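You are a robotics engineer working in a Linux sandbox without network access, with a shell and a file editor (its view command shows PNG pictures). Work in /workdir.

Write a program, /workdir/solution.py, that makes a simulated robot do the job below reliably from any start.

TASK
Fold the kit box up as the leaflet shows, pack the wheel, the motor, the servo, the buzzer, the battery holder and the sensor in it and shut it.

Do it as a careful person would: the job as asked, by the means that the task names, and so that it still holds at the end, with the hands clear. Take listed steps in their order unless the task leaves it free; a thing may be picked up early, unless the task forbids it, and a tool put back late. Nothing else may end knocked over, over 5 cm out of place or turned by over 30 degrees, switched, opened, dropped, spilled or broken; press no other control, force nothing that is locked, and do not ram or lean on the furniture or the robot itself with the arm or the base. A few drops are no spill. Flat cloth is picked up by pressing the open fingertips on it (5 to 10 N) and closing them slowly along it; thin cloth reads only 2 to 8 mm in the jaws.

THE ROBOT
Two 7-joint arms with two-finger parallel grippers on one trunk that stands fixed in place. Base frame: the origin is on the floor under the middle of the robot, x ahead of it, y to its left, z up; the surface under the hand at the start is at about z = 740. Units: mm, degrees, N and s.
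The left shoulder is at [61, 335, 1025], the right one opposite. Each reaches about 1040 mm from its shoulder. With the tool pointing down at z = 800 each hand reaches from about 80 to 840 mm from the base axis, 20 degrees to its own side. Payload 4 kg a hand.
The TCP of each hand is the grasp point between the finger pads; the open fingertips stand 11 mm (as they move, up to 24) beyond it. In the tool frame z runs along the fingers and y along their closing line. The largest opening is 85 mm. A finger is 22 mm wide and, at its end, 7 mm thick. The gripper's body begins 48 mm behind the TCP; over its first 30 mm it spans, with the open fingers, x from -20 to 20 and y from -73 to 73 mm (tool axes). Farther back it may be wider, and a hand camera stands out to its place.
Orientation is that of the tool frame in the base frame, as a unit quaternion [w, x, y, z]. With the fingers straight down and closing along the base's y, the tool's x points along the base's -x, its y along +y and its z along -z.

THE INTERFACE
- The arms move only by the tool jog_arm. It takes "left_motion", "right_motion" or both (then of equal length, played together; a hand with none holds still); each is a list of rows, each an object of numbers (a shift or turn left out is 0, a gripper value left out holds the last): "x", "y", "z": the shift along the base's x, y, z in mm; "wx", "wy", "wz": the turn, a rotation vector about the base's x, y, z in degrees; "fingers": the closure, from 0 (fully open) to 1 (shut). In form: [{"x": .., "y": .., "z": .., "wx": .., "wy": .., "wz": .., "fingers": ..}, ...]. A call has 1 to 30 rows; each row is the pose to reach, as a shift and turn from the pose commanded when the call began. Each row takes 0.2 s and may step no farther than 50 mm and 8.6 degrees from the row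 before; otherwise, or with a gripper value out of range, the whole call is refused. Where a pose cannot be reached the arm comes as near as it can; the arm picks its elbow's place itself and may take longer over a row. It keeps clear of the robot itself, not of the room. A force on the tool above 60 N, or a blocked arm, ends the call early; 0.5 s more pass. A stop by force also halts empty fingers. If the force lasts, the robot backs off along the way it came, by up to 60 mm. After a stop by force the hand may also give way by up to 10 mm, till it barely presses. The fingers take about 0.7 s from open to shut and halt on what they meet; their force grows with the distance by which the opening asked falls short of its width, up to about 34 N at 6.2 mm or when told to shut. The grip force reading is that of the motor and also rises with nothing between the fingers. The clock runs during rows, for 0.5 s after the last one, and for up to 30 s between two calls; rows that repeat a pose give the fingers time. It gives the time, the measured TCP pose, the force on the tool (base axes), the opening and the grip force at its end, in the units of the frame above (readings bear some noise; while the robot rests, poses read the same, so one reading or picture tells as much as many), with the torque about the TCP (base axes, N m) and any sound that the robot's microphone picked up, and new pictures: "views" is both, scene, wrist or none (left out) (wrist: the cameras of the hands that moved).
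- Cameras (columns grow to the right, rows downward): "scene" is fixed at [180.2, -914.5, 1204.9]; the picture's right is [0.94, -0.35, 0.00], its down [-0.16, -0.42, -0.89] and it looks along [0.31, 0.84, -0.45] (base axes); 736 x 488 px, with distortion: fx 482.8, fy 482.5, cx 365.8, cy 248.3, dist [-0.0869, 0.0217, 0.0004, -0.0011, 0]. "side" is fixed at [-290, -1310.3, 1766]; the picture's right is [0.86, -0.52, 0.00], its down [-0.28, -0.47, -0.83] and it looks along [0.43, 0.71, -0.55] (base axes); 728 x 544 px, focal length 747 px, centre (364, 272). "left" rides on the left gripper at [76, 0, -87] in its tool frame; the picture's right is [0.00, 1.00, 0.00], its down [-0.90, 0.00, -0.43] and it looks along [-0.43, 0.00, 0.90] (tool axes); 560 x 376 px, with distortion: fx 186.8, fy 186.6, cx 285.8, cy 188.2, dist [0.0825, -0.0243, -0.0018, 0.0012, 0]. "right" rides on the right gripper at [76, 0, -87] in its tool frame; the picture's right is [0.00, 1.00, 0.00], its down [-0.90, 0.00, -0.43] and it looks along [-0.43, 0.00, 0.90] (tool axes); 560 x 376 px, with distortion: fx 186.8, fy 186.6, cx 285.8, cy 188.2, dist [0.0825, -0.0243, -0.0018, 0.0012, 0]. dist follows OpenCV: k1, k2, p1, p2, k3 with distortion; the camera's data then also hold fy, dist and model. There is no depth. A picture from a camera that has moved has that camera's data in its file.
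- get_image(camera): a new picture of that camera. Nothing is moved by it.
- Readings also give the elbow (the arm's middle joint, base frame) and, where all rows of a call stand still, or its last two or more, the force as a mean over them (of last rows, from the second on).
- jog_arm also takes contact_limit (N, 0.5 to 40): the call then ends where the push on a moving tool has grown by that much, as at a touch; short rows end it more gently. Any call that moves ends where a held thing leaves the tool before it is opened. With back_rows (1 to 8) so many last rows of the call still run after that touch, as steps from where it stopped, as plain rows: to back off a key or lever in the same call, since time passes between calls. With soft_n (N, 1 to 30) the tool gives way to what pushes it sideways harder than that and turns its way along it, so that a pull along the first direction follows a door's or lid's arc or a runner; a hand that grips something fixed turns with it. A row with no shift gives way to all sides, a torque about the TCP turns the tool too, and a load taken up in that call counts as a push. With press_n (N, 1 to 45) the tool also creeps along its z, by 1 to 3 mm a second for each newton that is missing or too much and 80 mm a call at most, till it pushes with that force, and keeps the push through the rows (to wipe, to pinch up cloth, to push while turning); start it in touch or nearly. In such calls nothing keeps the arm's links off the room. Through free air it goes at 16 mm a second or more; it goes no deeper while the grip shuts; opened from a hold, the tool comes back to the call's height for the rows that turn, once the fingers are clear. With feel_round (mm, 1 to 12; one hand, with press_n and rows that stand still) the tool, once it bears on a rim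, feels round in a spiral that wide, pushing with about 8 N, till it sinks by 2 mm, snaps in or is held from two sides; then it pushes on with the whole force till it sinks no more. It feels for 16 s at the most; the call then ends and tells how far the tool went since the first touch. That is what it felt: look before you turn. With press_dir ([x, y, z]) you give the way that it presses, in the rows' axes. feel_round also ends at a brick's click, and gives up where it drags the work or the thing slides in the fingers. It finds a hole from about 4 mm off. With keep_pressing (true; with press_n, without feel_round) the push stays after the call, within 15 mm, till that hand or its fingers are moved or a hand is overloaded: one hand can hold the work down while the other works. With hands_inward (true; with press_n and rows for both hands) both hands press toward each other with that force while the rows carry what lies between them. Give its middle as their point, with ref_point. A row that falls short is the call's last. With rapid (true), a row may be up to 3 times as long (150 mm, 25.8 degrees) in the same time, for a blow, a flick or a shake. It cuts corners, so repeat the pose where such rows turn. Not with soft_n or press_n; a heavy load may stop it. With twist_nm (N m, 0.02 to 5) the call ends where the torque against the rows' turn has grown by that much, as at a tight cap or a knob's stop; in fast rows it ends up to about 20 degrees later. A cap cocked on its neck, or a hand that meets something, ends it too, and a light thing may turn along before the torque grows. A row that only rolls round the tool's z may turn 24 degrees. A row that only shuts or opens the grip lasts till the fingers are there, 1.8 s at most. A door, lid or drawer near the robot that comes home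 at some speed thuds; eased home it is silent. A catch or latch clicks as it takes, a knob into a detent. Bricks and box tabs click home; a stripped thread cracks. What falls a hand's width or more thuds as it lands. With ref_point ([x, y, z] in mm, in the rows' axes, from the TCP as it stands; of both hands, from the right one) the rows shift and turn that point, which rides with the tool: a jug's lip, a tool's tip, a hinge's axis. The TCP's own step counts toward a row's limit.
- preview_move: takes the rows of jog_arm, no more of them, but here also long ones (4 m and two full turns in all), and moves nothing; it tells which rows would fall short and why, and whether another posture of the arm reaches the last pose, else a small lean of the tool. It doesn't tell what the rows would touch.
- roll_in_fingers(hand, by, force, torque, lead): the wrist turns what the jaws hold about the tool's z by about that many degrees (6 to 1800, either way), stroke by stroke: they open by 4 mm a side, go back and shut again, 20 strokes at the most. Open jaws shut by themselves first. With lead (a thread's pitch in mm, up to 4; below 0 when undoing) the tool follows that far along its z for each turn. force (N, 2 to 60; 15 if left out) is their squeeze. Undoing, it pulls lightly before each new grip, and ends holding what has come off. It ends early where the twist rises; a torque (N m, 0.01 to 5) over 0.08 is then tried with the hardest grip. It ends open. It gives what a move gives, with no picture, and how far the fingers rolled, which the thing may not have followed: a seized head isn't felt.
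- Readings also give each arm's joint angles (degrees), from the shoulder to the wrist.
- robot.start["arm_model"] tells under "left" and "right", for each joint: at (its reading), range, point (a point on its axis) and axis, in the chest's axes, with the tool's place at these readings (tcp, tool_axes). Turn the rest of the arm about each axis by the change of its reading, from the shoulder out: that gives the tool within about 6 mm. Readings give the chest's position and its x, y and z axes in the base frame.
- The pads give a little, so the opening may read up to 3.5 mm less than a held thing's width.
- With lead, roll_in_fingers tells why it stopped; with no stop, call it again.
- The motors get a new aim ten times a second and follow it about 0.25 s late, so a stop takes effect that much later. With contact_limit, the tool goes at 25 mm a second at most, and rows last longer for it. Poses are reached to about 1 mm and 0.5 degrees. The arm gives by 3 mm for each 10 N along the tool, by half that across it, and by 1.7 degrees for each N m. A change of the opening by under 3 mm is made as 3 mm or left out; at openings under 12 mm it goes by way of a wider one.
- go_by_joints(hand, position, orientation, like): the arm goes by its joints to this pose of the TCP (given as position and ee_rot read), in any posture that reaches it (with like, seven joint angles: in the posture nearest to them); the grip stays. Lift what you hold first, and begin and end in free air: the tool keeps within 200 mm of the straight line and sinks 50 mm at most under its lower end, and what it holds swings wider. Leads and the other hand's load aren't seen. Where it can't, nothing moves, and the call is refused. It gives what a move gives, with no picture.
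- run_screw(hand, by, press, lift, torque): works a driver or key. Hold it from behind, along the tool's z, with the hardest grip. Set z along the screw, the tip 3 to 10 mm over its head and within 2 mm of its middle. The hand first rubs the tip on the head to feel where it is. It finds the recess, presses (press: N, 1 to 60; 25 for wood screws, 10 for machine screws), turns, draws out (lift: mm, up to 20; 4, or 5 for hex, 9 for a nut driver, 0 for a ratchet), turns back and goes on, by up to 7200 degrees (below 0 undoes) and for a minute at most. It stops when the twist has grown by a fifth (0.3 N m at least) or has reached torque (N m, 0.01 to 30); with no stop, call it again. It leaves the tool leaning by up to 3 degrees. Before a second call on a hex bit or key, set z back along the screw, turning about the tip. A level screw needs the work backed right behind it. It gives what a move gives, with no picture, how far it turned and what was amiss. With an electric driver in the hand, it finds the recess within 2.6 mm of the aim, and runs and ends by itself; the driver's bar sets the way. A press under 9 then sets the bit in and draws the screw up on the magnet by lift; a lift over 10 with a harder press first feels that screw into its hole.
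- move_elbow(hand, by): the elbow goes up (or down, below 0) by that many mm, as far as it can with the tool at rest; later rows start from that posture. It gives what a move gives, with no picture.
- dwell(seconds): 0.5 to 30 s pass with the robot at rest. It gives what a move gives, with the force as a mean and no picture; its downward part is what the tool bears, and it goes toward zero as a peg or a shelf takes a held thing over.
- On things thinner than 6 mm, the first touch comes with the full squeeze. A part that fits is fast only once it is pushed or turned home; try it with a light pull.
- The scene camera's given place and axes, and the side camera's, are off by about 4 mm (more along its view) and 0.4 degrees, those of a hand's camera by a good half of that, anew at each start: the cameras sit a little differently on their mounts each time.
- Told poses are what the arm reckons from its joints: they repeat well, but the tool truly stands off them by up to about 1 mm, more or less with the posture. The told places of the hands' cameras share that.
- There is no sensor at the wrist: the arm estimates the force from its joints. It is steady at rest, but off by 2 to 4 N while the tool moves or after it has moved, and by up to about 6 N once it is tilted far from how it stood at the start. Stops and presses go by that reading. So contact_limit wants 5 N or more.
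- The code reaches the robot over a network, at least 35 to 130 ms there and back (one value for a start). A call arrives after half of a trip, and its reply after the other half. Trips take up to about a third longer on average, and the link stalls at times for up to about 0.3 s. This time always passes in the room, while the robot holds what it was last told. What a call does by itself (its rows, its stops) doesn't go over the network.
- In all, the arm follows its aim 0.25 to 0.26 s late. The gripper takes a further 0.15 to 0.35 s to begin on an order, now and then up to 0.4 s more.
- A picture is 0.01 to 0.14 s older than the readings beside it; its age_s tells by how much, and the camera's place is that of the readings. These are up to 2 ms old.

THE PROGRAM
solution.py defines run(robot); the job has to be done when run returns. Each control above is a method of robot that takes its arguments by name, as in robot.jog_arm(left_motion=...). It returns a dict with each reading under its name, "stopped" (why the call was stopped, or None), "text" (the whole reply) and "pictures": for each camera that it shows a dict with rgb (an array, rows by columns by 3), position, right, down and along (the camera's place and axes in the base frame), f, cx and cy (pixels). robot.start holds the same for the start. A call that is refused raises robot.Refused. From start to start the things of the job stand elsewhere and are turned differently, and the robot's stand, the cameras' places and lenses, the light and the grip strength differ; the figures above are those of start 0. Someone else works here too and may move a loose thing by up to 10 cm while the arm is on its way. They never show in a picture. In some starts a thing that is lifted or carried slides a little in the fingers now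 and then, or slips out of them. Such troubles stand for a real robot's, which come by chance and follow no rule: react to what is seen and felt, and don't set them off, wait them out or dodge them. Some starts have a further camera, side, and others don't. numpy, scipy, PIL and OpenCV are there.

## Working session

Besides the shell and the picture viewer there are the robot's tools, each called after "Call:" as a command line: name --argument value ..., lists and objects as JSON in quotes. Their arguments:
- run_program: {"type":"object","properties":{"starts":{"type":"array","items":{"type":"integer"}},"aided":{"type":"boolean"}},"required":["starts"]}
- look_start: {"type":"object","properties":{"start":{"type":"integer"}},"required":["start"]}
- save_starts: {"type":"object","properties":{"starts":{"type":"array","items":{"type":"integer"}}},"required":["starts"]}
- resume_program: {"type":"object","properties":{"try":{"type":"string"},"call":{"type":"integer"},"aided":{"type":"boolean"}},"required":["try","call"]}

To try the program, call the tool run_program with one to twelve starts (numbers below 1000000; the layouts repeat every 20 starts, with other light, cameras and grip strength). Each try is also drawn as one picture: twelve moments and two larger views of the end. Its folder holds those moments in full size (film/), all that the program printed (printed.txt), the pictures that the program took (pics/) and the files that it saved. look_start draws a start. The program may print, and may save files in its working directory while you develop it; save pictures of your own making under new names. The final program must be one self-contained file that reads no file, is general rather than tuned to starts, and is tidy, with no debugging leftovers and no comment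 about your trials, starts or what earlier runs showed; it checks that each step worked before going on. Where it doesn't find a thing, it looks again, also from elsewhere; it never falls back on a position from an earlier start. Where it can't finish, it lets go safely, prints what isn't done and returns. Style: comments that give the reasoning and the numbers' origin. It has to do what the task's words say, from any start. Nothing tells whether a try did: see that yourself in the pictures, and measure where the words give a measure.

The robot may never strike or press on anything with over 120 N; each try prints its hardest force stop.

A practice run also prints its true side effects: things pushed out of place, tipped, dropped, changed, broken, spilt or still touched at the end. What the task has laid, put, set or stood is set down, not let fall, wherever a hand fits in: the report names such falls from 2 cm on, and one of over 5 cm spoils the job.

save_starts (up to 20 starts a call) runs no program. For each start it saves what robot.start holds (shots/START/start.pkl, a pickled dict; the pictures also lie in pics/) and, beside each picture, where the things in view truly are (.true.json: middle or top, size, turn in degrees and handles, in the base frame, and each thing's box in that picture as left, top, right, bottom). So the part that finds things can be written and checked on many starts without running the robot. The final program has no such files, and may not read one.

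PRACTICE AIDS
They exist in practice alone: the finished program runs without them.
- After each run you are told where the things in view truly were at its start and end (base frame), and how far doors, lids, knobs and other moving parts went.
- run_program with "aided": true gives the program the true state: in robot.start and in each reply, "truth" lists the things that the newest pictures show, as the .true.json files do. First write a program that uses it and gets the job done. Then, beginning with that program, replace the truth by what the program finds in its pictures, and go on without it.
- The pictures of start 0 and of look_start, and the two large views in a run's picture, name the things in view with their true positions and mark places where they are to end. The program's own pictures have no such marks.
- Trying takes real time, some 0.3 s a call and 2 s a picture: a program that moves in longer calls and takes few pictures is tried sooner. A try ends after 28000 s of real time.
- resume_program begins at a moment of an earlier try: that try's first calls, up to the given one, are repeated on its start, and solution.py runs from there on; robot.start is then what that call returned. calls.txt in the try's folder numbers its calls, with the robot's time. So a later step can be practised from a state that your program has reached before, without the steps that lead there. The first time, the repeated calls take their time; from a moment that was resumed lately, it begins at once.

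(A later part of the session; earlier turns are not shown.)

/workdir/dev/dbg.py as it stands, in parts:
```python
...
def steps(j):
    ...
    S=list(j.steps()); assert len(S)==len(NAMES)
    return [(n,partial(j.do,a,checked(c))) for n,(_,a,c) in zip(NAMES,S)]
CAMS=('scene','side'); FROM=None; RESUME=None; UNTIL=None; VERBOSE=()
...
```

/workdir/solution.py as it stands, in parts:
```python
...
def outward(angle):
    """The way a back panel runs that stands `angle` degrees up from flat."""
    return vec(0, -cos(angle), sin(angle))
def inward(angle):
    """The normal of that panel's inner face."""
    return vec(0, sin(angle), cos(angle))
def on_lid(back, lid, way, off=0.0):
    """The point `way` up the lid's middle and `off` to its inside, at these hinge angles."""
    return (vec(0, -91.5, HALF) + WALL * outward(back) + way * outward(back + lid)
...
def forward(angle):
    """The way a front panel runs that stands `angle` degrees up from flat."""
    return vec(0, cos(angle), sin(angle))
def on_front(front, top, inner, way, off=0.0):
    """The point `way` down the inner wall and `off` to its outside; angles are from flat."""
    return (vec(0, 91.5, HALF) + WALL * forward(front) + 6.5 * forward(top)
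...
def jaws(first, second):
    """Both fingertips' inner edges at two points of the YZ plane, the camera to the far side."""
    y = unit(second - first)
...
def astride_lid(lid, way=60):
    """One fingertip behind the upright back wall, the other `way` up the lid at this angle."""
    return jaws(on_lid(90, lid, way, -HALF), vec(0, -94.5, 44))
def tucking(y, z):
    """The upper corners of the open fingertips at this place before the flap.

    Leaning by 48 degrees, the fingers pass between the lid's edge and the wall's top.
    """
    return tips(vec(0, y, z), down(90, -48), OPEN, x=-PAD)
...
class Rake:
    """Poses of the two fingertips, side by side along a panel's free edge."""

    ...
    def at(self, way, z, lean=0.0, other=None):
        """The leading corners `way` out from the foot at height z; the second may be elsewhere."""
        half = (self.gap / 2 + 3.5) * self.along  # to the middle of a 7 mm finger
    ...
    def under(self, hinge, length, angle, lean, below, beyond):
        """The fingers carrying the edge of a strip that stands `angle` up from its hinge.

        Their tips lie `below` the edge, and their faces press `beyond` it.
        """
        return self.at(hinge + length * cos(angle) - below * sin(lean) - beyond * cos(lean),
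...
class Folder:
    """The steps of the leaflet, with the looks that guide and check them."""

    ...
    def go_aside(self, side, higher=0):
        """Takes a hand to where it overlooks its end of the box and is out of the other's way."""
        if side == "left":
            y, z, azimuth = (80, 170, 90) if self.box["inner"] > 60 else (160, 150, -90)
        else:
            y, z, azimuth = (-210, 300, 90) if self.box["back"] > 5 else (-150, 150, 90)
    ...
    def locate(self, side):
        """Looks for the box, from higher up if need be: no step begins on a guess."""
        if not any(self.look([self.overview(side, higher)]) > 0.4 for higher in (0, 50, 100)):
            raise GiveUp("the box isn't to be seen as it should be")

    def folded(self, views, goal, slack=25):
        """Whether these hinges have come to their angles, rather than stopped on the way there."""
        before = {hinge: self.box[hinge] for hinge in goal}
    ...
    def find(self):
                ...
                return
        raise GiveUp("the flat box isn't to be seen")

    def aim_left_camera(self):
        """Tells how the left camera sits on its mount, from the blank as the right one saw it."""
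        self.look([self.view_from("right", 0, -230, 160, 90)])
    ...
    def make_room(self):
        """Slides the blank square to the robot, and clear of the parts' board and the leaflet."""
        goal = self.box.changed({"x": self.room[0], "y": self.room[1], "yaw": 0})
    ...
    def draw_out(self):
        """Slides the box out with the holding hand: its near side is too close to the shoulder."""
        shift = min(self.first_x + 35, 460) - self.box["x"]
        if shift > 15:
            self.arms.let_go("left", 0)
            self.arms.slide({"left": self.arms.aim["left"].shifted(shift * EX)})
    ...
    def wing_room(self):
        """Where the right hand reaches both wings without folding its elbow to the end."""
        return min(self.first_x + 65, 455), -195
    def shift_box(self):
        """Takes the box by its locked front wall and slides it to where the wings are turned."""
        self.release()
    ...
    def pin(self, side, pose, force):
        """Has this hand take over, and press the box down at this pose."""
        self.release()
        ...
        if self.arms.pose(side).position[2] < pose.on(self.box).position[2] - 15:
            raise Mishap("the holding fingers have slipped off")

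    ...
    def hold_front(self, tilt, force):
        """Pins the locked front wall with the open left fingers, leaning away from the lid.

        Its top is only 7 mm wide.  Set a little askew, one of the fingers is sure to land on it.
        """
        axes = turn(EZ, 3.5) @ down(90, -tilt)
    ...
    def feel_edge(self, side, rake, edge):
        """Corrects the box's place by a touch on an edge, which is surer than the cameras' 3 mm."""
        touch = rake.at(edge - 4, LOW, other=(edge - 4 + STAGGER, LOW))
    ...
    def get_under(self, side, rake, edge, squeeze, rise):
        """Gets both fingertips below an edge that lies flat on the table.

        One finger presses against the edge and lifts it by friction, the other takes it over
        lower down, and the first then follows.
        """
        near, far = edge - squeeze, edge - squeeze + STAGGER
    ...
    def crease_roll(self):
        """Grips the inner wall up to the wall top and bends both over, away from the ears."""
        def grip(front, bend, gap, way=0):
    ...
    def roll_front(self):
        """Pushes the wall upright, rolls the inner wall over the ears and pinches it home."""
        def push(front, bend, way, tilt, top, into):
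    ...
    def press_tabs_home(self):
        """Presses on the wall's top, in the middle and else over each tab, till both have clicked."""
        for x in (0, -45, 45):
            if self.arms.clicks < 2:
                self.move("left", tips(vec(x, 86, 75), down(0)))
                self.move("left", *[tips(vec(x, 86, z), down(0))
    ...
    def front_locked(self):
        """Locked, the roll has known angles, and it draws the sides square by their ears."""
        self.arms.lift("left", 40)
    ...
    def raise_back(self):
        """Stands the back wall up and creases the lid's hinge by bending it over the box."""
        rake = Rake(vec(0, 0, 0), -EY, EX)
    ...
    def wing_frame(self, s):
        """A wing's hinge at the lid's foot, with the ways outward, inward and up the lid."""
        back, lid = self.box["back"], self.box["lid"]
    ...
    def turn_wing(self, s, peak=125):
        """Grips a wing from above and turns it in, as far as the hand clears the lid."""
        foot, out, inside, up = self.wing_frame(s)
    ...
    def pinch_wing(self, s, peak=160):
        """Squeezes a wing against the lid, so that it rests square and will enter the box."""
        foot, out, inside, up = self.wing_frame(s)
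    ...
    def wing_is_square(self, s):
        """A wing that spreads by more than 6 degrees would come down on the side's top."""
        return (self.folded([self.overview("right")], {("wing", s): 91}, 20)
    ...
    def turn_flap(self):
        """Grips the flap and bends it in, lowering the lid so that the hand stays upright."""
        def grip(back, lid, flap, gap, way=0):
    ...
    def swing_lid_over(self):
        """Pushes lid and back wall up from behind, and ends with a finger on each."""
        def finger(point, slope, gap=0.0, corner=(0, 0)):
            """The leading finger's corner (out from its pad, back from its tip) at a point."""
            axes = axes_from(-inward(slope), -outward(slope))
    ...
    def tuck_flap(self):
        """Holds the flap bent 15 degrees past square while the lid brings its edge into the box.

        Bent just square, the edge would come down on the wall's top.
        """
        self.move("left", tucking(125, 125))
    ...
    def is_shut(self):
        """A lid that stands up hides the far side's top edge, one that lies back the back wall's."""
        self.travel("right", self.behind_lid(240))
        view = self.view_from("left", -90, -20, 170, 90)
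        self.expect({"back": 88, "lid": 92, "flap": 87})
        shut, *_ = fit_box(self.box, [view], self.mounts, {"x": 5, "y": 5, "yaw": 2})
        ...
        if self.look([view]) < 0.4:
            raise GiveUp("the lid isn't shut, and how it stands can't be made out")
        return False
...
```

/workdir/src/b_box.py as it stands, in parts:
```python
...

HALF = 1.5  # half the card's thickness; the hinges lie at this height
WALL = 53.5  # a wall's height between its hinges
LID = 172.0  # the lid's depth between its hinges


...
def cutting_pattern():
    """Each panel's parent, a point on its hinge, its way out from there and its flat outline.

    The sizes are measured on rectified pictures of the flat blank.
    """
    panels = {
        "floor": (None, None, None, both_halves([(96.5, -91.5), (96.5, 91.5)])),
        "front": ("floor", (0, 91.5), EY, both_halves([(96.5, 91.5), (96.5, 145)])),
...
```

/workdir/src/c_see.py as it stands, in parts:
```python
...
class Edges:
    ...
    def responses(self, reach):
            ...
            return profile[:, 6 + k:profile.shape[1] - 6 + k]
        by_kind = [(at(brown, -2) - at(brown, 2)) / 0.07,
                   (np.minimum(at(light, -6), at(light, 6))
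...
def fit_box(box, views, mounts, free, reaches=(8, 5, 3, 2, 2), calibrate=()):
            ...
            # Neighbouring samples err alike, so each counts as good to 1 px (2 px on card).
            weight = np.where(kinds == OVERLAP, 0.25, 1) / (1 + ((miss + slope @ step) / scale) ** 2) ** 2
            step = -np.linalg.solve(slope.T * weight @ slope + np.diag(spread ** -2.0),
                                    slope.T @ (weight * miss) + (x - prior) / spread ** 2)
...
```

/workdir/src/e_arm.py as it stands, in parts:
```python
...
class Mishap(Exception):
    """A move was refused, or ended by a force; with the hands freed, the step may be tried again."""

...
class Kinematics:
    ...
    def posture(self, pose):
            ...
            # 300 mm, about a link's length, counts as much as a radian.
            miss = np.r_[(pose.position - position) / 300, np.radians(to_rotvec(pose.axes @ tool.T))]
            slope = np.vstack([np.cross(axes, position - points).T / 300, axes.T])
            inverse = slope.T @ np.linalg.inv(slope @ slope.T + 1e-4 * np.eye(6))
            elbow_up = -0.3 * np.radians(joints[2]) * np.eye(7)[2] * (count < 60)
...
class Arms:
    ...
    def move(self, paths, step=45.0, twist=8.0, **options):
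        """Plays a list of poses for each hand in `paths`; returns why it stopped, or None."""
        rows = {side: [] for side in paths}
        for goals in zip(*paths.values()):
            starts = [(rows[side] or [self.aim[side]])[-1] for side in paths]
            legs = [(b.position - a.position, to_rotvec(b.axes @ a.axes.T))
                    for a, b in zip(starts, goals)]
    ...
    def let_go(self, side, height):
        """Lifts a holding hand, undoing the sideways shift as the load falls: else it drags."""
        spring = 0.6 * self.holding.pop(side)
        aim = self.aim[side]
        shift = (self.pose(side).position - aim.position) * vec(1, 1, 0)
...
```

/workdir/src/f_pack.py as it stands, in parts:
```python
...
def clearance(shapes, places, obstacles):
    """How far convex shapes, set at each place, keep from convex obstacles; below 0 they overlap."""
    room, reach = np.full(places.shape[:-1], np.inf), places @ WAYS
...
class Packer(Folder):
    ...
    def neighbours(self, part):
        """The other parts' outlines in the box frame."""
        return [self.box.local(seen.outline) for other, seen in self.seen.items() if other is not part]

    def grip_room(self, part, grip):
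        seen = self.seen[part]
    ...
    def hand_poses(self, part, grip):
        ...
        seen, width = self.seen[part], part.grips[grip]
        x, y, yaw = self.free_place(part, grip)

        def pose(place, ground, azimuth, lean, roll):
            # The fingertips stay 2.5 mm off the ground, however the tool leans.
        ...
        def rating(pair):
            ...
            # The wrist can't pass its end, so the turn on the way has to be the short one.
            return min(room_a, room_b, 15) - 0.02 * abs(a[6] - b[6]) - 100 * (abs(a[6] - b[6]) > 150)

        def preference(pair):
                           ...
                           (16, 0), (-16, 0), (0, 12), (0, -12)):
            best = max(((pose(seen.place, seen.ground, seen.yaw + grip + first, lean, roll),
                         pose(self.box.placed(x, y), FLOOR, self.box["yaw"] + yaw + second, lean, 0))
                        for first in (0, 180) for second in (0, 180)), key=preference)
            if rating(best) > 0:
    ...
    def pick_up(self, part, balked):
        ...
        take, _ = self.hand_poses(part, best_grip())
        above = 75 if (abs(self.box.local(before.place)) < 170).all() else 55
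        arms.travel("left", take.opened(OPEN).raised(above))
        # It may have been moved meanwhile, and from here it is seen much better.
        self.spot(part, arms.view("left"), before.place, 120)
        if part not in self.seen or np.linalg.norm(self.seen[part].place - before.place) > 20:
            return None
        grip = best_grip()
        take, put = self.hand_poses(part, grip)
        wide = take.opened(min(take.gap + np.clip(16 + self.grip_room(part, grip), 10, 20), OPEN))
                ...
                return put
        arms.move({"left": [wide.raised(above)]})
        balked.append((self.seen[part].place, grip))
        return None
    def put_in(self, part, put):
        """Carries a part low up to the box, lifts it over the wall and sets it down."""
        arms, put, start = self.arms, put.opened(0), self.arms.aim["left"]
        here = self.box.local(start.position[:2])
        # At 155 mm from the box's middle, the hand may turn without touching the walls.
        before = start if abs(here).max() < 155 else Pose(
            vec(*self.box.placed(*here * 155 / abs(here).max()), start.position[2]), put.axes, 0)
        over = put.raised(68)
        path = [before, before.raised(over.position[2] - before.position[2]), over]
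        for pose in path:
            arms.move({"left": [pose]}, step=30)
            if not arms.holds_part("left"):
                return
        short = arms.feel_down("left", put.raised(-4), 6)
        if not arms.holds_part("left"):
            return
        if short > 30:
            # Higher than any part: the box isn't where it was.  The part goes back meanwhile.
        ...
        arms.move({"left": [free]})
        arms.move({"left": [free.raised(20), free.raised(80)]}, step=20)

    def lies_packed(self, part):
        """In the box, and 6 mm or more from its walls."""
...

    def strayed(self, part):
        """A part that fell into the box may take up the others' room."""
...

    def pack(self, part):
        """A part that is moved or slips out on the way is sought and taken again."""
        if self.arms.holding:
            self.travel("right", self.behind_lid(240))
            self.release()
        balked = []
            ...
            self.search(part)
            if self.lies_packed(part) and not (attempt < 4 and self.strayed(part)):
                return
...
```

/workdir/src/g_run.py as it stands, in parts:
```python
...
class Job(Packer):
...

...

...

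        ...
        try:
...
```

View /workdir/runs/082_start22/film.png

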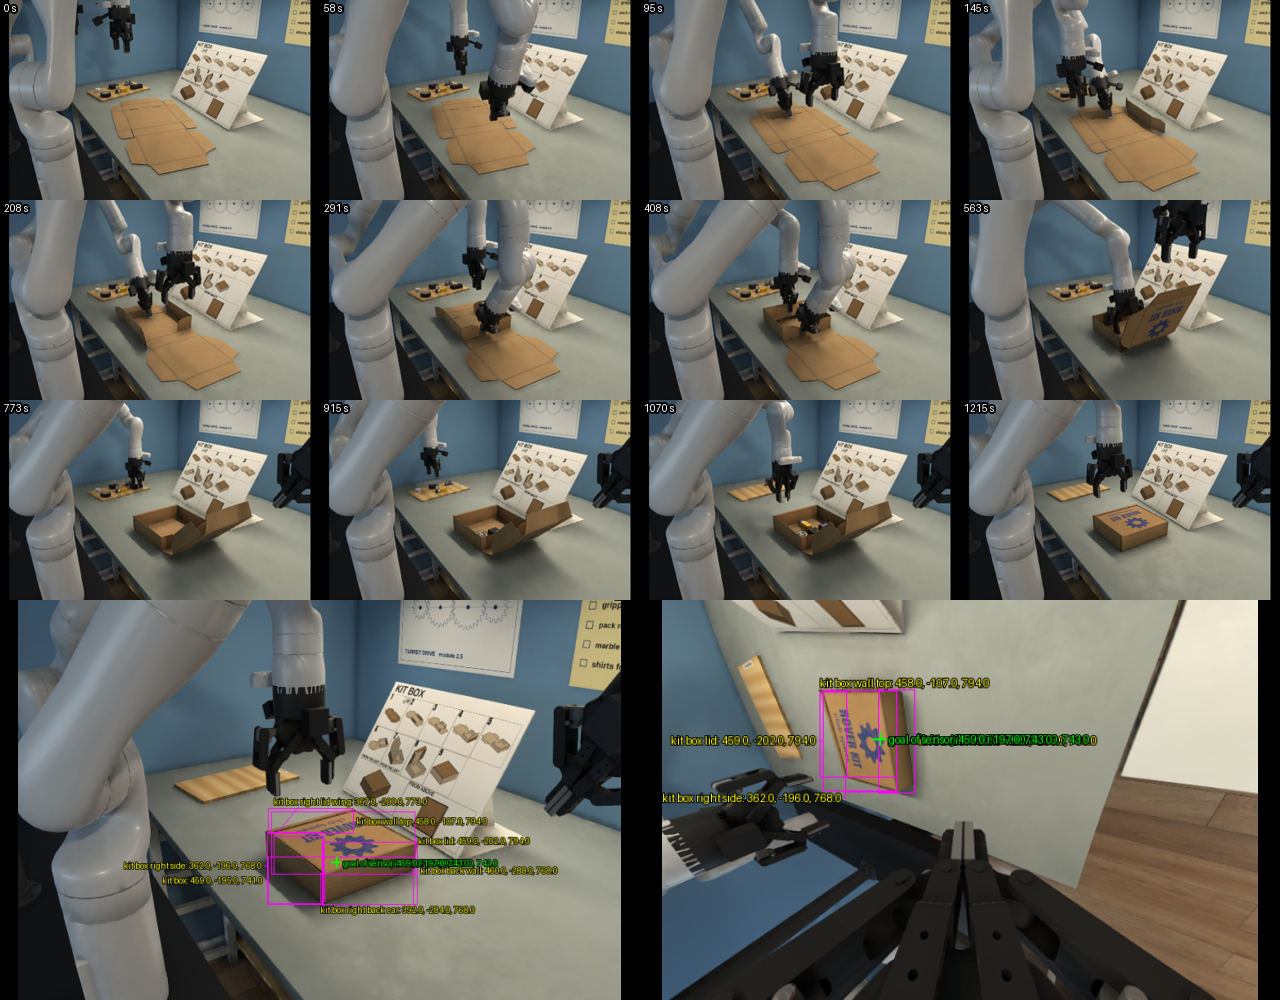

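```bash
cd /workdir; cp -r src src_082; cat dev/ed.py; awk 'length>100 {print FILENAME":"FNR": "length}' src/*; cat src/[a-z]_*.py > /tmp/all.py; python3 - <<'P'
import re,ast
s=open('/tmp/all.py').read(); t=ast.parse(s)
names=set()
for n in ast.walk(t):
    if isinstance(n,(ast.FunctionDef,ast.ClassDef)): names.add(n.name)
    if isinstance(n,ast.Name) and isinstance(n.ctx,ast.Store): names.add(n.id)
    if isinstance(n,ast.arg): names.add(n.arg)
print([n for n in names if len(re.findall(r'\b'+n+r'\b',s))<2])
P
python3 -m pyflakes --version; python3 -m pycodestyle --version; head -c 1500 runs/082_start22/calls.txt; cat runs/002_start12/printed.txt | head -20
```

```text
class Ed:
    def __init__(s,p): s.p='/workdir/src/'+p+'.py'; s.s=open(s.p).read()
    def r(s,a,b):
        assert s.s.count(a)>=1,a
        s.s=s.s.replace(a,b); return s
    def between(s,a,b,new):
        i=s.s.index(a); j=s.s.index(b,i+1) if b else len(s.s); s.s=s.s[:i]+new+s.s[j:]; return s
    def w(s): open(s.p,'w').write(s.s)
src/c_see.py:157: 106
src/e_arm.py:8: 101
src/e_arm.py:81: 101
src/f_fold.py:204: 103
src/f_fold.py:373: 101
src/f_fold.py:424: 102
src/f_fold.py:520: 103
src/f_fold.py:590: 102
src/f_fold.py:629: 101
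src/f_pack.py:12: 101
src/f_pack.py:68: 103
src/f_pack.py:105: 101
src/f_pack.py:114: 101
src/g_run.py:35: 103
src/g_run.py:36: 101
['run', '__getitem__']
1 0.2 s get_image
2 13.1 s go_by_joints
3 13.9 s jog_arm
4 14.0 s get_image
5 18.6 s go_by_joints
6 19.4 s jog_arm
7 19.5 s get_image
8 24.8 s go_by_joints
9 25.6 s jog_arm
10 25.6 s get_image
11 27.9 s go_by_joints
12 28.7 s jog_arm
13 28.8 s get_image
14 43.4 s go_by_joints
15 44.2 s jog_arm
16 44.3 s get_image
17 52.7 s go_by_joints
18 53.5 s jog_arm
19 53.5 s get_image
20 53.8 s get_image
21 56.8 s go_by_joints
22 58.1 s jog_arm
23 60.6 s go_by_joints
24 61.9 s jog_arm
25 63.2 s jog_arm
26 65.4 s jog_arm
27 69.0 s jog_arm
28 70.0 s jog_arm
29 70.9 s jog_arm
30 72.0 s jog_arm
31 74.5 s go_by_joints
32 75.8 s jog_arm
33 75.8 s get_image
34 84.2 s go_by_joints
35 85.5 s jog_arm
36 85.6 s get_image
37 89.4 s go_by_joints
38 90.7 s jog_arm
39 91.7 s jog_arm
40 93.4 s jog_arm
41 94.6 s jog_arm
42 95.8 s jog_arm
43 97.0 s go_by_joints
44 97.8 s jog_arm
45 97.9 s get_image
46 103.9 s go_by_joints
47 104.7 s jog_arm
48 105.8 s jog_arm
49 107.0 s jog_arm
50 108.2 s jog_arm
51 109.6 s jog_arm
52 110.3 s jog_arm
53 112.9 s jog_arm
54 116.8 s jog_arm
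55 117.8 s jog_arm
56 121.6 s jog_arm
57 127.2 s dwell
58 128.4 s jog_arm
59 130.9 s jog_arm
60 136.6 s go_by_joints
61 137.9 s jog_arm
62 137.9 s get_image
63 145.3 s go_by_joints
64 146.1 s jog_arm
65 147.3 s jog_arm
66 148.5 s jog_arm
67 149.6 s jog_arm
68 151.0 s jog_arm
69 151.8 s jog_arm
70 154.5 s jog_arm
71 158.3 s jog_arm
72 159.4 s jog_arm
73 163.2 s jog_arm
74 168.8 s dwell
75 170.2 s jog_arm
76 172.0 s jog_arm
77 178.9 s go_by[{"name": "kit box", "centre": [398.0, -117.0, 741.0], "size": [193.0, 183.0, 3.0], "yaw": 180.0, "tilt": 0, "foot_top_z": [740.0, 743.0]}, {"name": "wheel", "centre": [494.0, 358.0, 758.0], "size": [50.0, 50.0, 18.0], "yaw": -69.0, "tilt": 0, "foot_top_z": [749.0, 767.0]}, {"name": "kit box inside", "top": [398.0, -119.0, 743.0], "size": [166.0, 146.0], "yaw": 180.0}, {"name": "motor", "centre": [409.0, 323.0, 760.0], "size": [61.0, 22.0, 23.0], "yaw": 23.0, "tilt": 0, "foot_top_z": [749.0, 772.0]}, {"name": "servo", "centre": [438.0, 249.0, 759.0], "size": [54.0, 42.0, 20.0], "yaw": 18.0, "tilt": 0, "foot_top_z": [749.0, 769.0]}, {"name": "buzzer", "centre": [525.0, 280.0, 758.0], "size": [44.0, 30.0, 18.0], "yaw": 16.0, "tilt": 0, "foot_top_z": [749.0, 767.0]}, {"name": "battery holder", "centre": [320.0, 287.0, 758.0], "size": [62.0, 34.0, 18.0], "yaw": 19.0, "tilt": 0, "foot_top_z": [749.0, 767.0]}, {"name": "sensor", "centre": [349.0, 213.0, 758.0], "size": [48.0, 22.0, 18.0], "yaw": 24.0, "tilt": 0, "foot_top_z": [749.0, 767.0]}, {"name": "box leaflet", "centre": [702.0, -98.0, 873.0], "size": [420.0, 193.0, 265.0], "yaw": -80.0, "tilt": 0, "foot_top_z": [740.0, 1005.0]}, {"name": "kit box left side", "centre": [521.0, -118.0, 741.0], "moves": "turns", "axis": [0.0, -1.0, 0.0], "pivot": [495.0, -118.0, 741.0], "now": 0.0, "shut_open":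 [90.0, 0.0]}, {"name": "kit box left front ear", "centre": [521.0, 0.0, 741.0], "handles": [[511.0, 23.0, 741.0]], "moves": "turns", "axis": [1.0, 0.0, 0.0], "pivot": [522.0, -29.0, 741.0], "now": -0.0, "shut_open": [90.0, 0.0]}, {"name": "kit box left back ear", "centre": [521.0, -235.0, 741.0], "handles": [[511.0, -258.0, 741.0]], "moves": "turns", "axis": [-1.0, 0.0, 0.0], "pivot": [522.0, -206.0, 741.0], "now": 0.0, "shut_open": [90.0, 0.0]}, {"name": "kit box front wall", "centre": [398.0, 1.0, 741.0], "moves": "turns", "axis": [1.0, 0.0, 0.0], "pivot": [398.0, -26.0, 741.0], "now": -0.0, "shut_open": [90.0, 0.0]}, {"name": "kit box wall top", "centre": [399.0, 31.0, 741.0], "moves": "turns", "axis": [1.0, 0.0, 0.0], "pivot": [399.0, 27.0, 741.0], "now": -0.0, "shut_open": [90.0, 0.0]}, {"name": "kit box inner wall", "centre": [399.0, 60.0, 741.0], "handles": [[399.0, 78.0, 741.0]], "moves": "turns", "axis": [1.0, 0.0, 0.0], "pivot": [399.0, 34.0, 741.0], "now": -0.0, "shut_open": [90.0, 0.0]}, {"name": "kit box back wall", "centre": [398.0, -236.0, 741.0], "moves": "turns", "axis": [-1.0, 0.0, 0.0], "pivot": [398.0, -209.0, 741.0], "now": -0.0, "shut_open": [90.0, 0.0]}]
 left t 1.6 [ 463.2  422.6 1076.7] err [ 0.   0.  -0.1] 0.1 F [0.2, -0.7, -0.2] gap 85.1 q [34.0, 22.9, 70.1, 86.0, -21.5, 86.0, -143.9]
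 right t 1.6 [ 596.1 -116.3  980.9] err [-0.   0.4 -0.2] 0.3 F [2.1, 1.3, 2.3] gap 85.1 q [7.9, 24.0, -25.3, 100.8, 39.3, 32.0, 132.6]
 left t 3.3 [ 463.2  422.6 1076.9] err [0.  0.  0.1] 0.1 F [-0.8, 1.2, 0.8] gap 85.1 q [34.1, 22.9, 70.1, 86.0, -21.5, 86.0, -144.0]
 right t 3.3 [673.3  28.9 963.3] err [-0.2 -0.1  0.4] 0.5 F [1.8, -0.4, 2.5] gap 85.1 q [24.3, 42.3, -22.8, 71.7, 42.7, 46.2, 128.1]
 left t 4.8 [ 463.2  422.6 1076.8] err [0. 0. 0.] 0.0 F [-1.0, 1.1, 1.2] gap 85.1 q [34.0, 22.9, 70.1, 86.0, -21.5, 86.0, -143.9]
 right t 4.8 [695.4 -98.5 963.2] err [-0.7  0.5  0.3] 0.3 F [0.0, 0.6, 1.3] gap 85.1 q [7.4, 37.2, -26.5, 82.9, 40.8, 36.9, 137.8]
 left t 6.3 [ 463.2  422.6 1076.8] err [0. 0. 0.] 0.0 F [-0.3, 1.1, -0.7] gap 85.1 q [34.0, 22.9, 70.1, 86.0, -21.5, 86.0, -143.9]
 right t 6.3 [ 717.9 -227.4  963.7] err [-0.7 -0.3  0.8] 0.2 F [1.9, 0.5, 3.1] gap 85.1 q [-11.0, 36.8, -32.2, 85.6, 35.5, 33.2, 154.5]
 left t 7.3 [ 463.2  422.6 1076.8] err [0. 0. 0.] 0.0 F [-0.1, 1.2, -0.9] gap 85.1 q [34.1, 22.9, 70.1, 86.0, -21.5, 86.0, -144.0]
 right t 7.3 [ 680.2 -233.5  904.9] err [-0.9  0.2  0.7] 0.3 F [2.5, 0.5, 3.6] gap 85.1 q [-7.8, 35.8, -24.5, 98.4, 41.5, 19.9, 145.8]
 left t 8.8 [ 463.2  422.6 1076.9] err [0.  0.  0.1] 0.1 F [-0.3, 1.1, -0.8] gap 85.1 q [34.1, 22.9, 70.1, 86.0, -21.5, 86.0, -144.0]
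 right t 8.8 [ 659.2 -106.6  904.3] err [ 0.7 -0.9  0.1] 0.1 F [1.4, -0.2, 2.4] gap 85.1 q [13.6, 36.1, -16.1, 95.2, 44.9, 24.3, 128.4]
 left t 10.2 [ 463.3  422.6 1076.8] err [0.1 0.  0. ] 0.1 F [0.1, 1.8, -1.0] gap 85.1 q [34.1, 22.9, 70.1, 86.0, -21.5, 86.0, -144.0]
 right t 10.2 [636.2  22.2 904.1] err [ 0.3 -0.2 -0.1] 0.1 F [3.5, -0.3, 2.9] gap 85.1 q [30.6, 40.7, -12.3, 85.0, 44.3, 33.2, 118.8]
taken
dict_keys(['stopped', 'text', 'taken', 'truth', 'pictures'])
 left t 12.7 [ 463.2  422.6 1076.9] err [0.  0.  0.1] 0.0 F [0.6, 0.7, -0.9] gap 85.1 q [34.1, 22.9, 70.1, 86.0, -21.5, 86.0, -144.0]
 right t 12.7 [ 429.7 -116.6  879.2] err [-0.4  0.4  0.2] 0.5 F [0.4, 1.0, 1.9] gap 85.1 q [5.4, 46.7, -31.9, 81.0, 9.2, 78.9, 143.8]
 left t 14.4 [ 463.3  422.4 1076.8] err [ 0.1 -0.2  0. ] 0.0 F [-0.4, -0.1, -0.9] gap 85.1 q [34.1, 22.9, 70.1, 86.0, -21.5, 86.0, -144.0]
python3.13: No module named pyflakes
python3.13: No module named pycodestyle
```

```bash
cd /workdir; ls runs/002_start12 runs/002_start12/pics | head -60
```

```text
runs/002_start12:
calls.txt
film
film.png
pics
printed.txt
solution.py

runs/002_start12/pics:
000_left.json
000_left.png
000_right.json
000_right.png
000_scene.json
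000_scene.png
000_side.json
000_side.png
002_right.json
002_right.png
004_right.json
004_right.png
006_right.json
006_right.png
009_right.json
009_right.png
011_right.json
011_right.png
013_right.json
013_right.png
015_right.json
015_right.png
018_right.json
018_right.png
020_right.json
020_right.png
022_right.json
022_right.png
025_right.json
025_right.png
027_right.json
027_right.png
029_right.json
029_right.png
031_right.json
031_right.png
034_scene.json
034_scene.png
```

```bash
cd /workdir; python3 - <<'P'
import cv2,numpy as np
I=[cv2.imread(f'runs/002_start12/pics/{n}_right.png') for n in('002','009','011','013')]
m=np.vstack([np.hstack(I[:2]),np.hstack(I[2:])]); cv2.imwrite('v/m.png',cv2.resize(m,None,fx=1.3,fy=1.3,interpolation=cv2.INTER_CUBIC))
P
```

```text
(no output)
```

View /workdir/v/m.png

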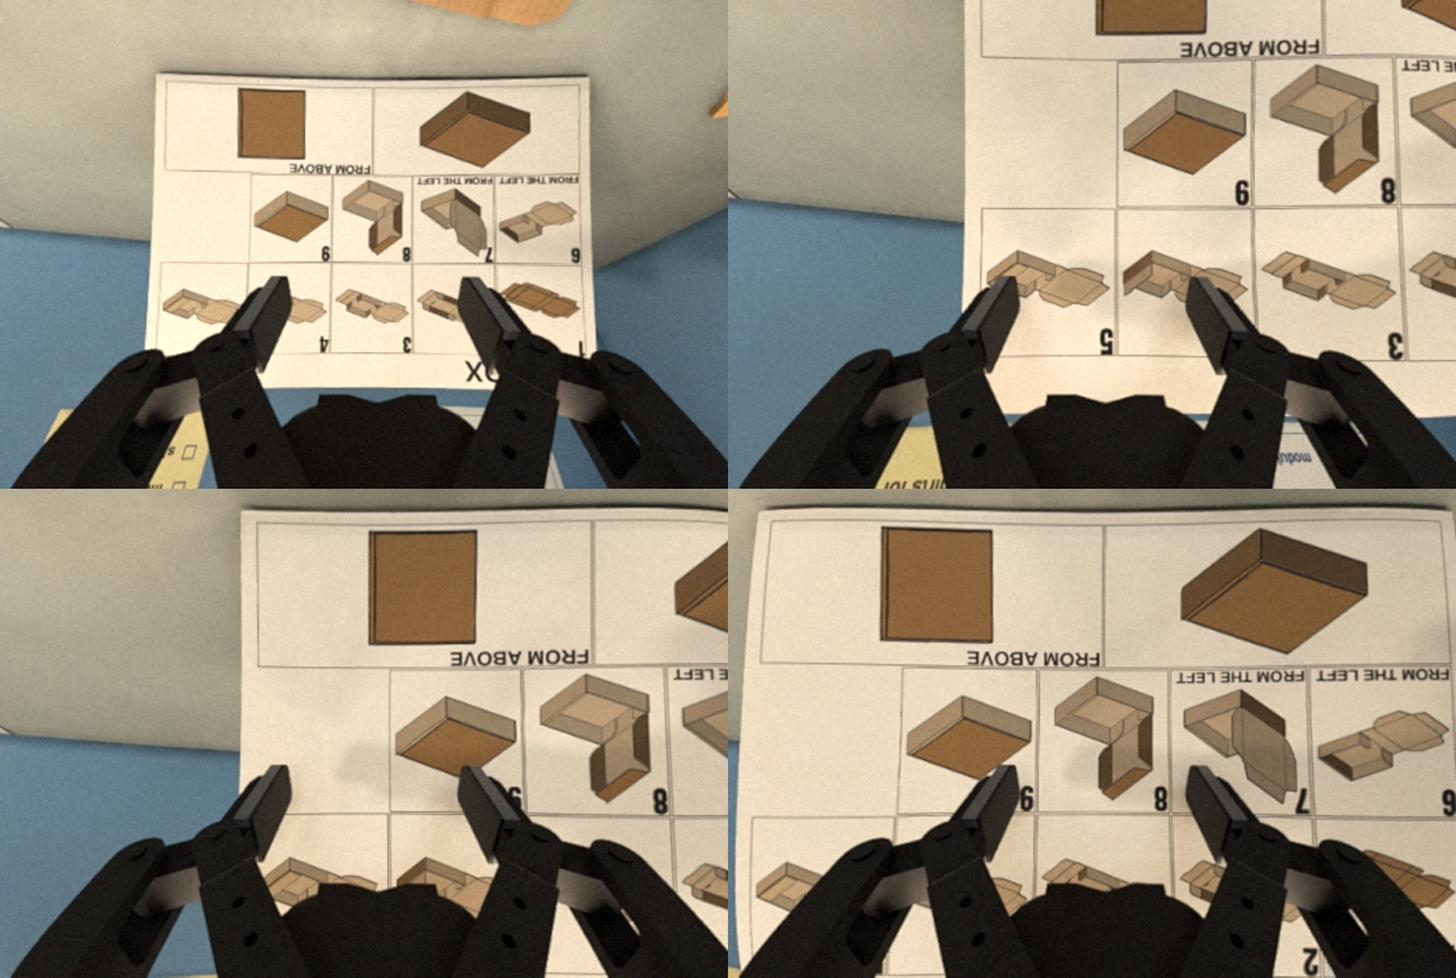

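```bash
cd /workdir; cat > src/f_fold.py <<'EOF'
# ---------------------------------------------------------------------------- poses on the box

def outward(angle):
    """The way a back panel runs that stands `angle` degrees up from flat."""
    return vec(0, -cos(angle), sin(angle))


def inward(angle):
    """The normal of that panel's inner face."""
    return vec(0, sin(angle), cos(angle))


def on_lid(back, lid, way, off=0.0):
    """The point `way` up the lid's middle and `off` to its inside, at these hinge angles."""
    return (vec(0, -FLOOR_Y, HALF) + WALL * outward(back) + way * outward(back + lid)
            + off * inward(back + lid))


def forward(angle):
    """The way a front panel runs that stands `angle` degrees up from flat."""
    return vec(0, cos(angle), sin(angle))


def on_front(front, top, inner, way, off=0.0):
    """The point `way` down the inner wall and `off` to its outside; angles are from flat."""
    return (vec(0, FLOOR_Y, HALF) + WALL * forward(front) + TOP * forward(top)
            + way * forward(inner) + off * forward(inner - 90))


def jaws(first, second):
    """Both fingertips' inner edges at two points of the YZ plane, the camera to the far side."""
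    y = unit(second - first)
    return tips((first + second) / 2, axes_from(y, np.cross(EX, y)), np.linalg.norm(second - first))


def astride_lid(lid, way=60):
    """One fingertip behind the upright back wall, the other `way` up the lid at this angle."""
    return jaws(on_lid(90, lid, way, -HALF), vec(0, -FLOOR_Y - 2 * HALF, 44))


def behind_lid(z):
    """The shut fingers beyond the reach of the open lid, slanting so as to pass under it."""
    return tips(vec(0, -360, z), axes_from(-inward(60), -outward(60)), y=-13)


def tucking(y, z):
    """The upper corners of the open fingertips at this place before the flap.

    Leaning by 48 degrees, the fingers pass between the lid's edge and the wall's top.
    """
    return tips(vec(0, y, z), down(90, -48), OPEN, x=-PAD)


# Ways to pin the floor, each leaning away from where the other hand works.  Spread fingers also
# keep the box from turning when its lid is pushed sideways.
HOLD_AT_FRONT = "left", tips(vec(0, 55, 2 * HALF), down(0, -35))
HOLD_AT_BACK = "right", tips(vec(0, -50, 2 * HALF), down(0, 35))
HOLD_SPREAD = "left", tips(vec(0, 15, 2 * HALF), down(90, -10), 80, x=PAD)


class Rake:
    """Poses of the two fingertips, side by side along a panel's free edge."""

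    def __init__(self, foot, out, along, camera_out=False, gap=OPEN):
        self.foot, self.out, self.along, self.gap = foot, out, along, gap
        self.camera = 1 if camera_out else -1

    def at(self, way, z, lean=0.0, other=None):
        """The leading corners `way` out from the foot at height z; the second may be elsewhere."""
        half = (self.gap / 2 + 3.5) * self.along  # to the middle of a 7 mm finger
        first, second = (self.foot + w * self.out + h * EZ + side
                         for (w, h), side in (((way, z), half), (other or (way, z), -half)))
        y = unit(first - second)
        y = y * np.sign(y @ np.cross(-EZ, self.camera * self.out))
        z = -(cos(lean) * EZ + sin(lean) * self.out)
        return tips((first + second) / 2, axes_from(y, unit(z - y * (y @ z))), self.gap,
                    x=-self.camera * PAD)

    def under(self, hinge, edge, angle, lean, below, beyond):
        """The fingers carrying the edge of a strip that stands `angle` up from its hinge.

        Their tips lie `below` the edge, and their faces press `beyond` it.
        """
        length = edge - hinge
        return self.at(hinge + length * cos(angle) - below * sin(lean) - beyond * cos(lean),
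                       HALF + length * sin(angle) - below * cos(lean) + beyond * sin(lean), lean)


# ---------------------------------------------------------------------------- folding

# The waypoints below follow the arcs of the cutting pattern's panels, and keep fingers and palm
# (whose sizes the task gives) a few mm from the panels that aren't meant.  They ask for a few mm
# more than a touch wherever a push is wanted, as the arm gives by 1.5 to 3 mm for each 10 N.

# This card springs back: bent to a peak and held for 4 s, it rests at about 0.65 (peak - 12).
# So a panel that is to stand square is bent to some 150 degrees.
SET_TIME = 4.0
LOW = -0.5  # fingertips at this height graze the table, and so meet the whole of a card's edge
STAGGER = 8.0  # keeps the second finger off an edge, though the first gives way by some 4 mm
TRUE_FIT = 0.5  # a true fit finds more than this share of the outline, a false one about a third
FAIR_FIT = 0.4  # enough to go on with, as shade and the hands may hide edges


def rest_angle(peak):
    return 0.65 * (peak - 12)


class Folder:
    """The steps of the leaflet, with the looks that guide and check them."""

    def __init__(self, robot):
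        self.arms = Arms(robot)
        self.mounts = dict.fromkeys(HANDS, np.zeros(6))
        self.box = None
        self.first_x = None  # where the blank lay: beyond that, the leaflet may stand
        self.room = None  # where the blank is to be folded

    def move(self, side, *poses, **options):
        return self.arms.move({side: [pose.on(self.box) for pose in poses]}, **options)

    def travel(self, side, pose):
        self.arms.travel(side, pose.on(self.box))

    # ---- looking

    def view_from(self, side, x, y, z, azimuth):
        self.travel(side, tips(vec(x, y, z), down(azimuth), OPEN))
        return self.arms.view(side)

    def go_aside(self, side, higher=0):
        """Takes a hand to where it overlooks its end of the box and is out of the other's way.

        The front end grows shorter as it is rolled, and the back end taller as it is raised.
        """
        if side == "left":
            y, z, azimuth = (80, 170, 90) if self.box["inner"] > 60 else (160, 150, -90)
        else:
            y, z, azimuth = (-210, 300, 90) if self.box["back"] > 5 else (-150, 150, 90)
        self.travel(side, tips(vec(0, y, z + higher), down(azimuth), OPEN))

    def overview(self, side, higher=0):
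        self.go_aside(side, higher)
        return self.arms.view(side)

    def expect(self, changes):
        self.box = self.box.changed(changes)

    def look(self, views, *hinges, spans=(0, 30, 110)):
        """Finds the box anew with the angles of these hinges; returns the share of outline found.

        The search grows wider till it spans the 10 cm by which someone may have moved the box.
        """
        springy = {"back": 10, "lid": 10, "flap": 4} if self.box["back"] > 5 else {}
        free = {"x": 5, "y": 5, "yaw": 2, **springy, **dict.fromkeys(hinges, 10)}
        best, most = self.box, 0.3
        for span in spans:
            guess = search_near(self.box, views, self.mounts, span) if span else self.box
            box, _, found = fit_box(guess, views, self.mounts, free)
            # A wider search has more chances to go wrong, so it has to do clearly better.
            if found > most + 0.05:
                best, most = box, found
            if found > TRUE_FIT:
                break
        self.box = best
        return most

    def locate(self, side):
        """Looks for the box, from higher up if need be: no step begins on a guess."""
        if not any(self.look([self.overview(side, higher)]) > FAIR_FIT for higher in (0, 50, 100)):
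            raise GiveUp("the box isn't to be seen as it should be")

    def folded(self, views, goal, slack=25):
        """Whether these hinges have come to their angles, rather than stopped on the way there."""
        before = {hinge: self.box[hinge] for hinge in goal}
        panels = list({panel for hinge in goal for panel in family(hinge)})
        self.expect(goal)
        self.look(views, *goal, spans=(0, 30))

        def rating(box):
            return likeness(box, views, self.mounts, panels, 2)
        short = max((self.box.changed({hinge: before[hinge] + k * (goal[hinge] - before[hinge])
                                       for hinge in goal}) for k in np.arange(0, 0.71, 0.05)),
                    key=rating)
        # A panel seen edge on shows little either way; four more edge samples are real evidence.
        if rating(short) > rating(self.box) + 4:
            self.box = short
        return (self.look(views, *goal) > FAIR_FIT
                and all(abs(self.box[hinge] - goal[hinge]) < slack for hinge in goal))

    def lies_at(self, side, x, y):
        """Whether a slide has brought the box near enough to its place for both arms to reach."""
        self.look([self.overview(side)])
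        return np.hypot(self.box["x"] - x, self.box["y"] - y) < 35 and abs(self.box["yaw"]) < 15

    # ---- finding the blank and making room for the work

    def find(self):
        """Finds the blank from where the right hand starts, or else from elsewhere on its side."""
        place = {"x": 10, "y": 10, "yaw": 3}
        for lookout in (None, (450, -200), (400, -420), (450, 0)):
            if lookout:
                self.arms.travel("right", tips(vec(*lookout, TABLE + 300), down(90), OPEN))
            views = [self.arms.view("right")]
            self.box = find_blank(views, self.mounts)
            if fit_box(self.box, views, self.mounts, place)[2] < 0.3:
                continue
            # Views from three sides also tell how the camera sits on its mount.
            views += [self.view_from("right", 0, y, 160, azimuth)
                      for y, azimuth in ((-60, -50), (-130, 20), (-30, 120))]
            box, mounts, found = fit_box(self.box, views, self.mounts, place, calibrate=["right"])
            if found > TRUE_FIT + 0.1:
                self.box, self.mounts, self.first_x = box, mounts, box["x"]
                # The far side's fingers need 30 mm beyond the blank, the front ones 255 mm before
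                # its middle; the left elbow needs y below -140 to stay off the room's wall.
                board = board_edge(box, views, mounts, min(self.first_x + 35, 450))
                self.room = min(self.first_x - 30, 450), min(board - 255, -140)
                return
        raise GiveUp("the flat box isn't to be seen")

    def aim_left_camera(self):
        """Tells how the left camera sits on its mount, from the blank as the right one saw it."""
        self.look([self.view_from("right", 0, -230, 160, 90)])
        views = [self.view_from("left", x, 110, 160, azimuth)
                 for x, azimuth in ((40, -150), (-10, 0))]
        _, self.mounts, _ = fit_box(self.box, views, self.mounts, {"x": 0.5, "y": 0.5, "yaw": 0.1},
                                    calibrate=["left"])

    def make_room(self):
        """Slides the blank square to the robot, and clear of the parts' board and the leaflet."""
        goal = self.box.changed({"x": self.room[0], "y": self.room[1], "yaw": 0})
        touch = {"left": tips(vec(0, 55, 2 * HALF + 5), down(0, -25)),
                 "right": tips(vec(0, -260, 2 * HALF + 5), down(0, 25))}
        for side in ("right", "left"):
            self.travel(side, touch[side].raised(100))
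        self.arms.move({side: [pose.on(self.box)] for side, pose in touch.items()})
        self.arms.slide({side: pose.on(goal) for side, pose in touch.items()})
        self.box = goal
        for side in HANDS:
            self.arms.lift(side, 60)

    def draw_out(self):
        """Slides the box out with the holding hand: its near side is too close to the shoulder.

        The raised far side has freed 53 mm of the table, of which this takes 35.
        """
        shift = min(self.first_x + 35, 460) - self.box["x"]
        if shift > 15:
            self.arms.let_go("left", 0)
            self.arms.slide({"left": self.arms.aim["left"].shifted(shift * EX)})
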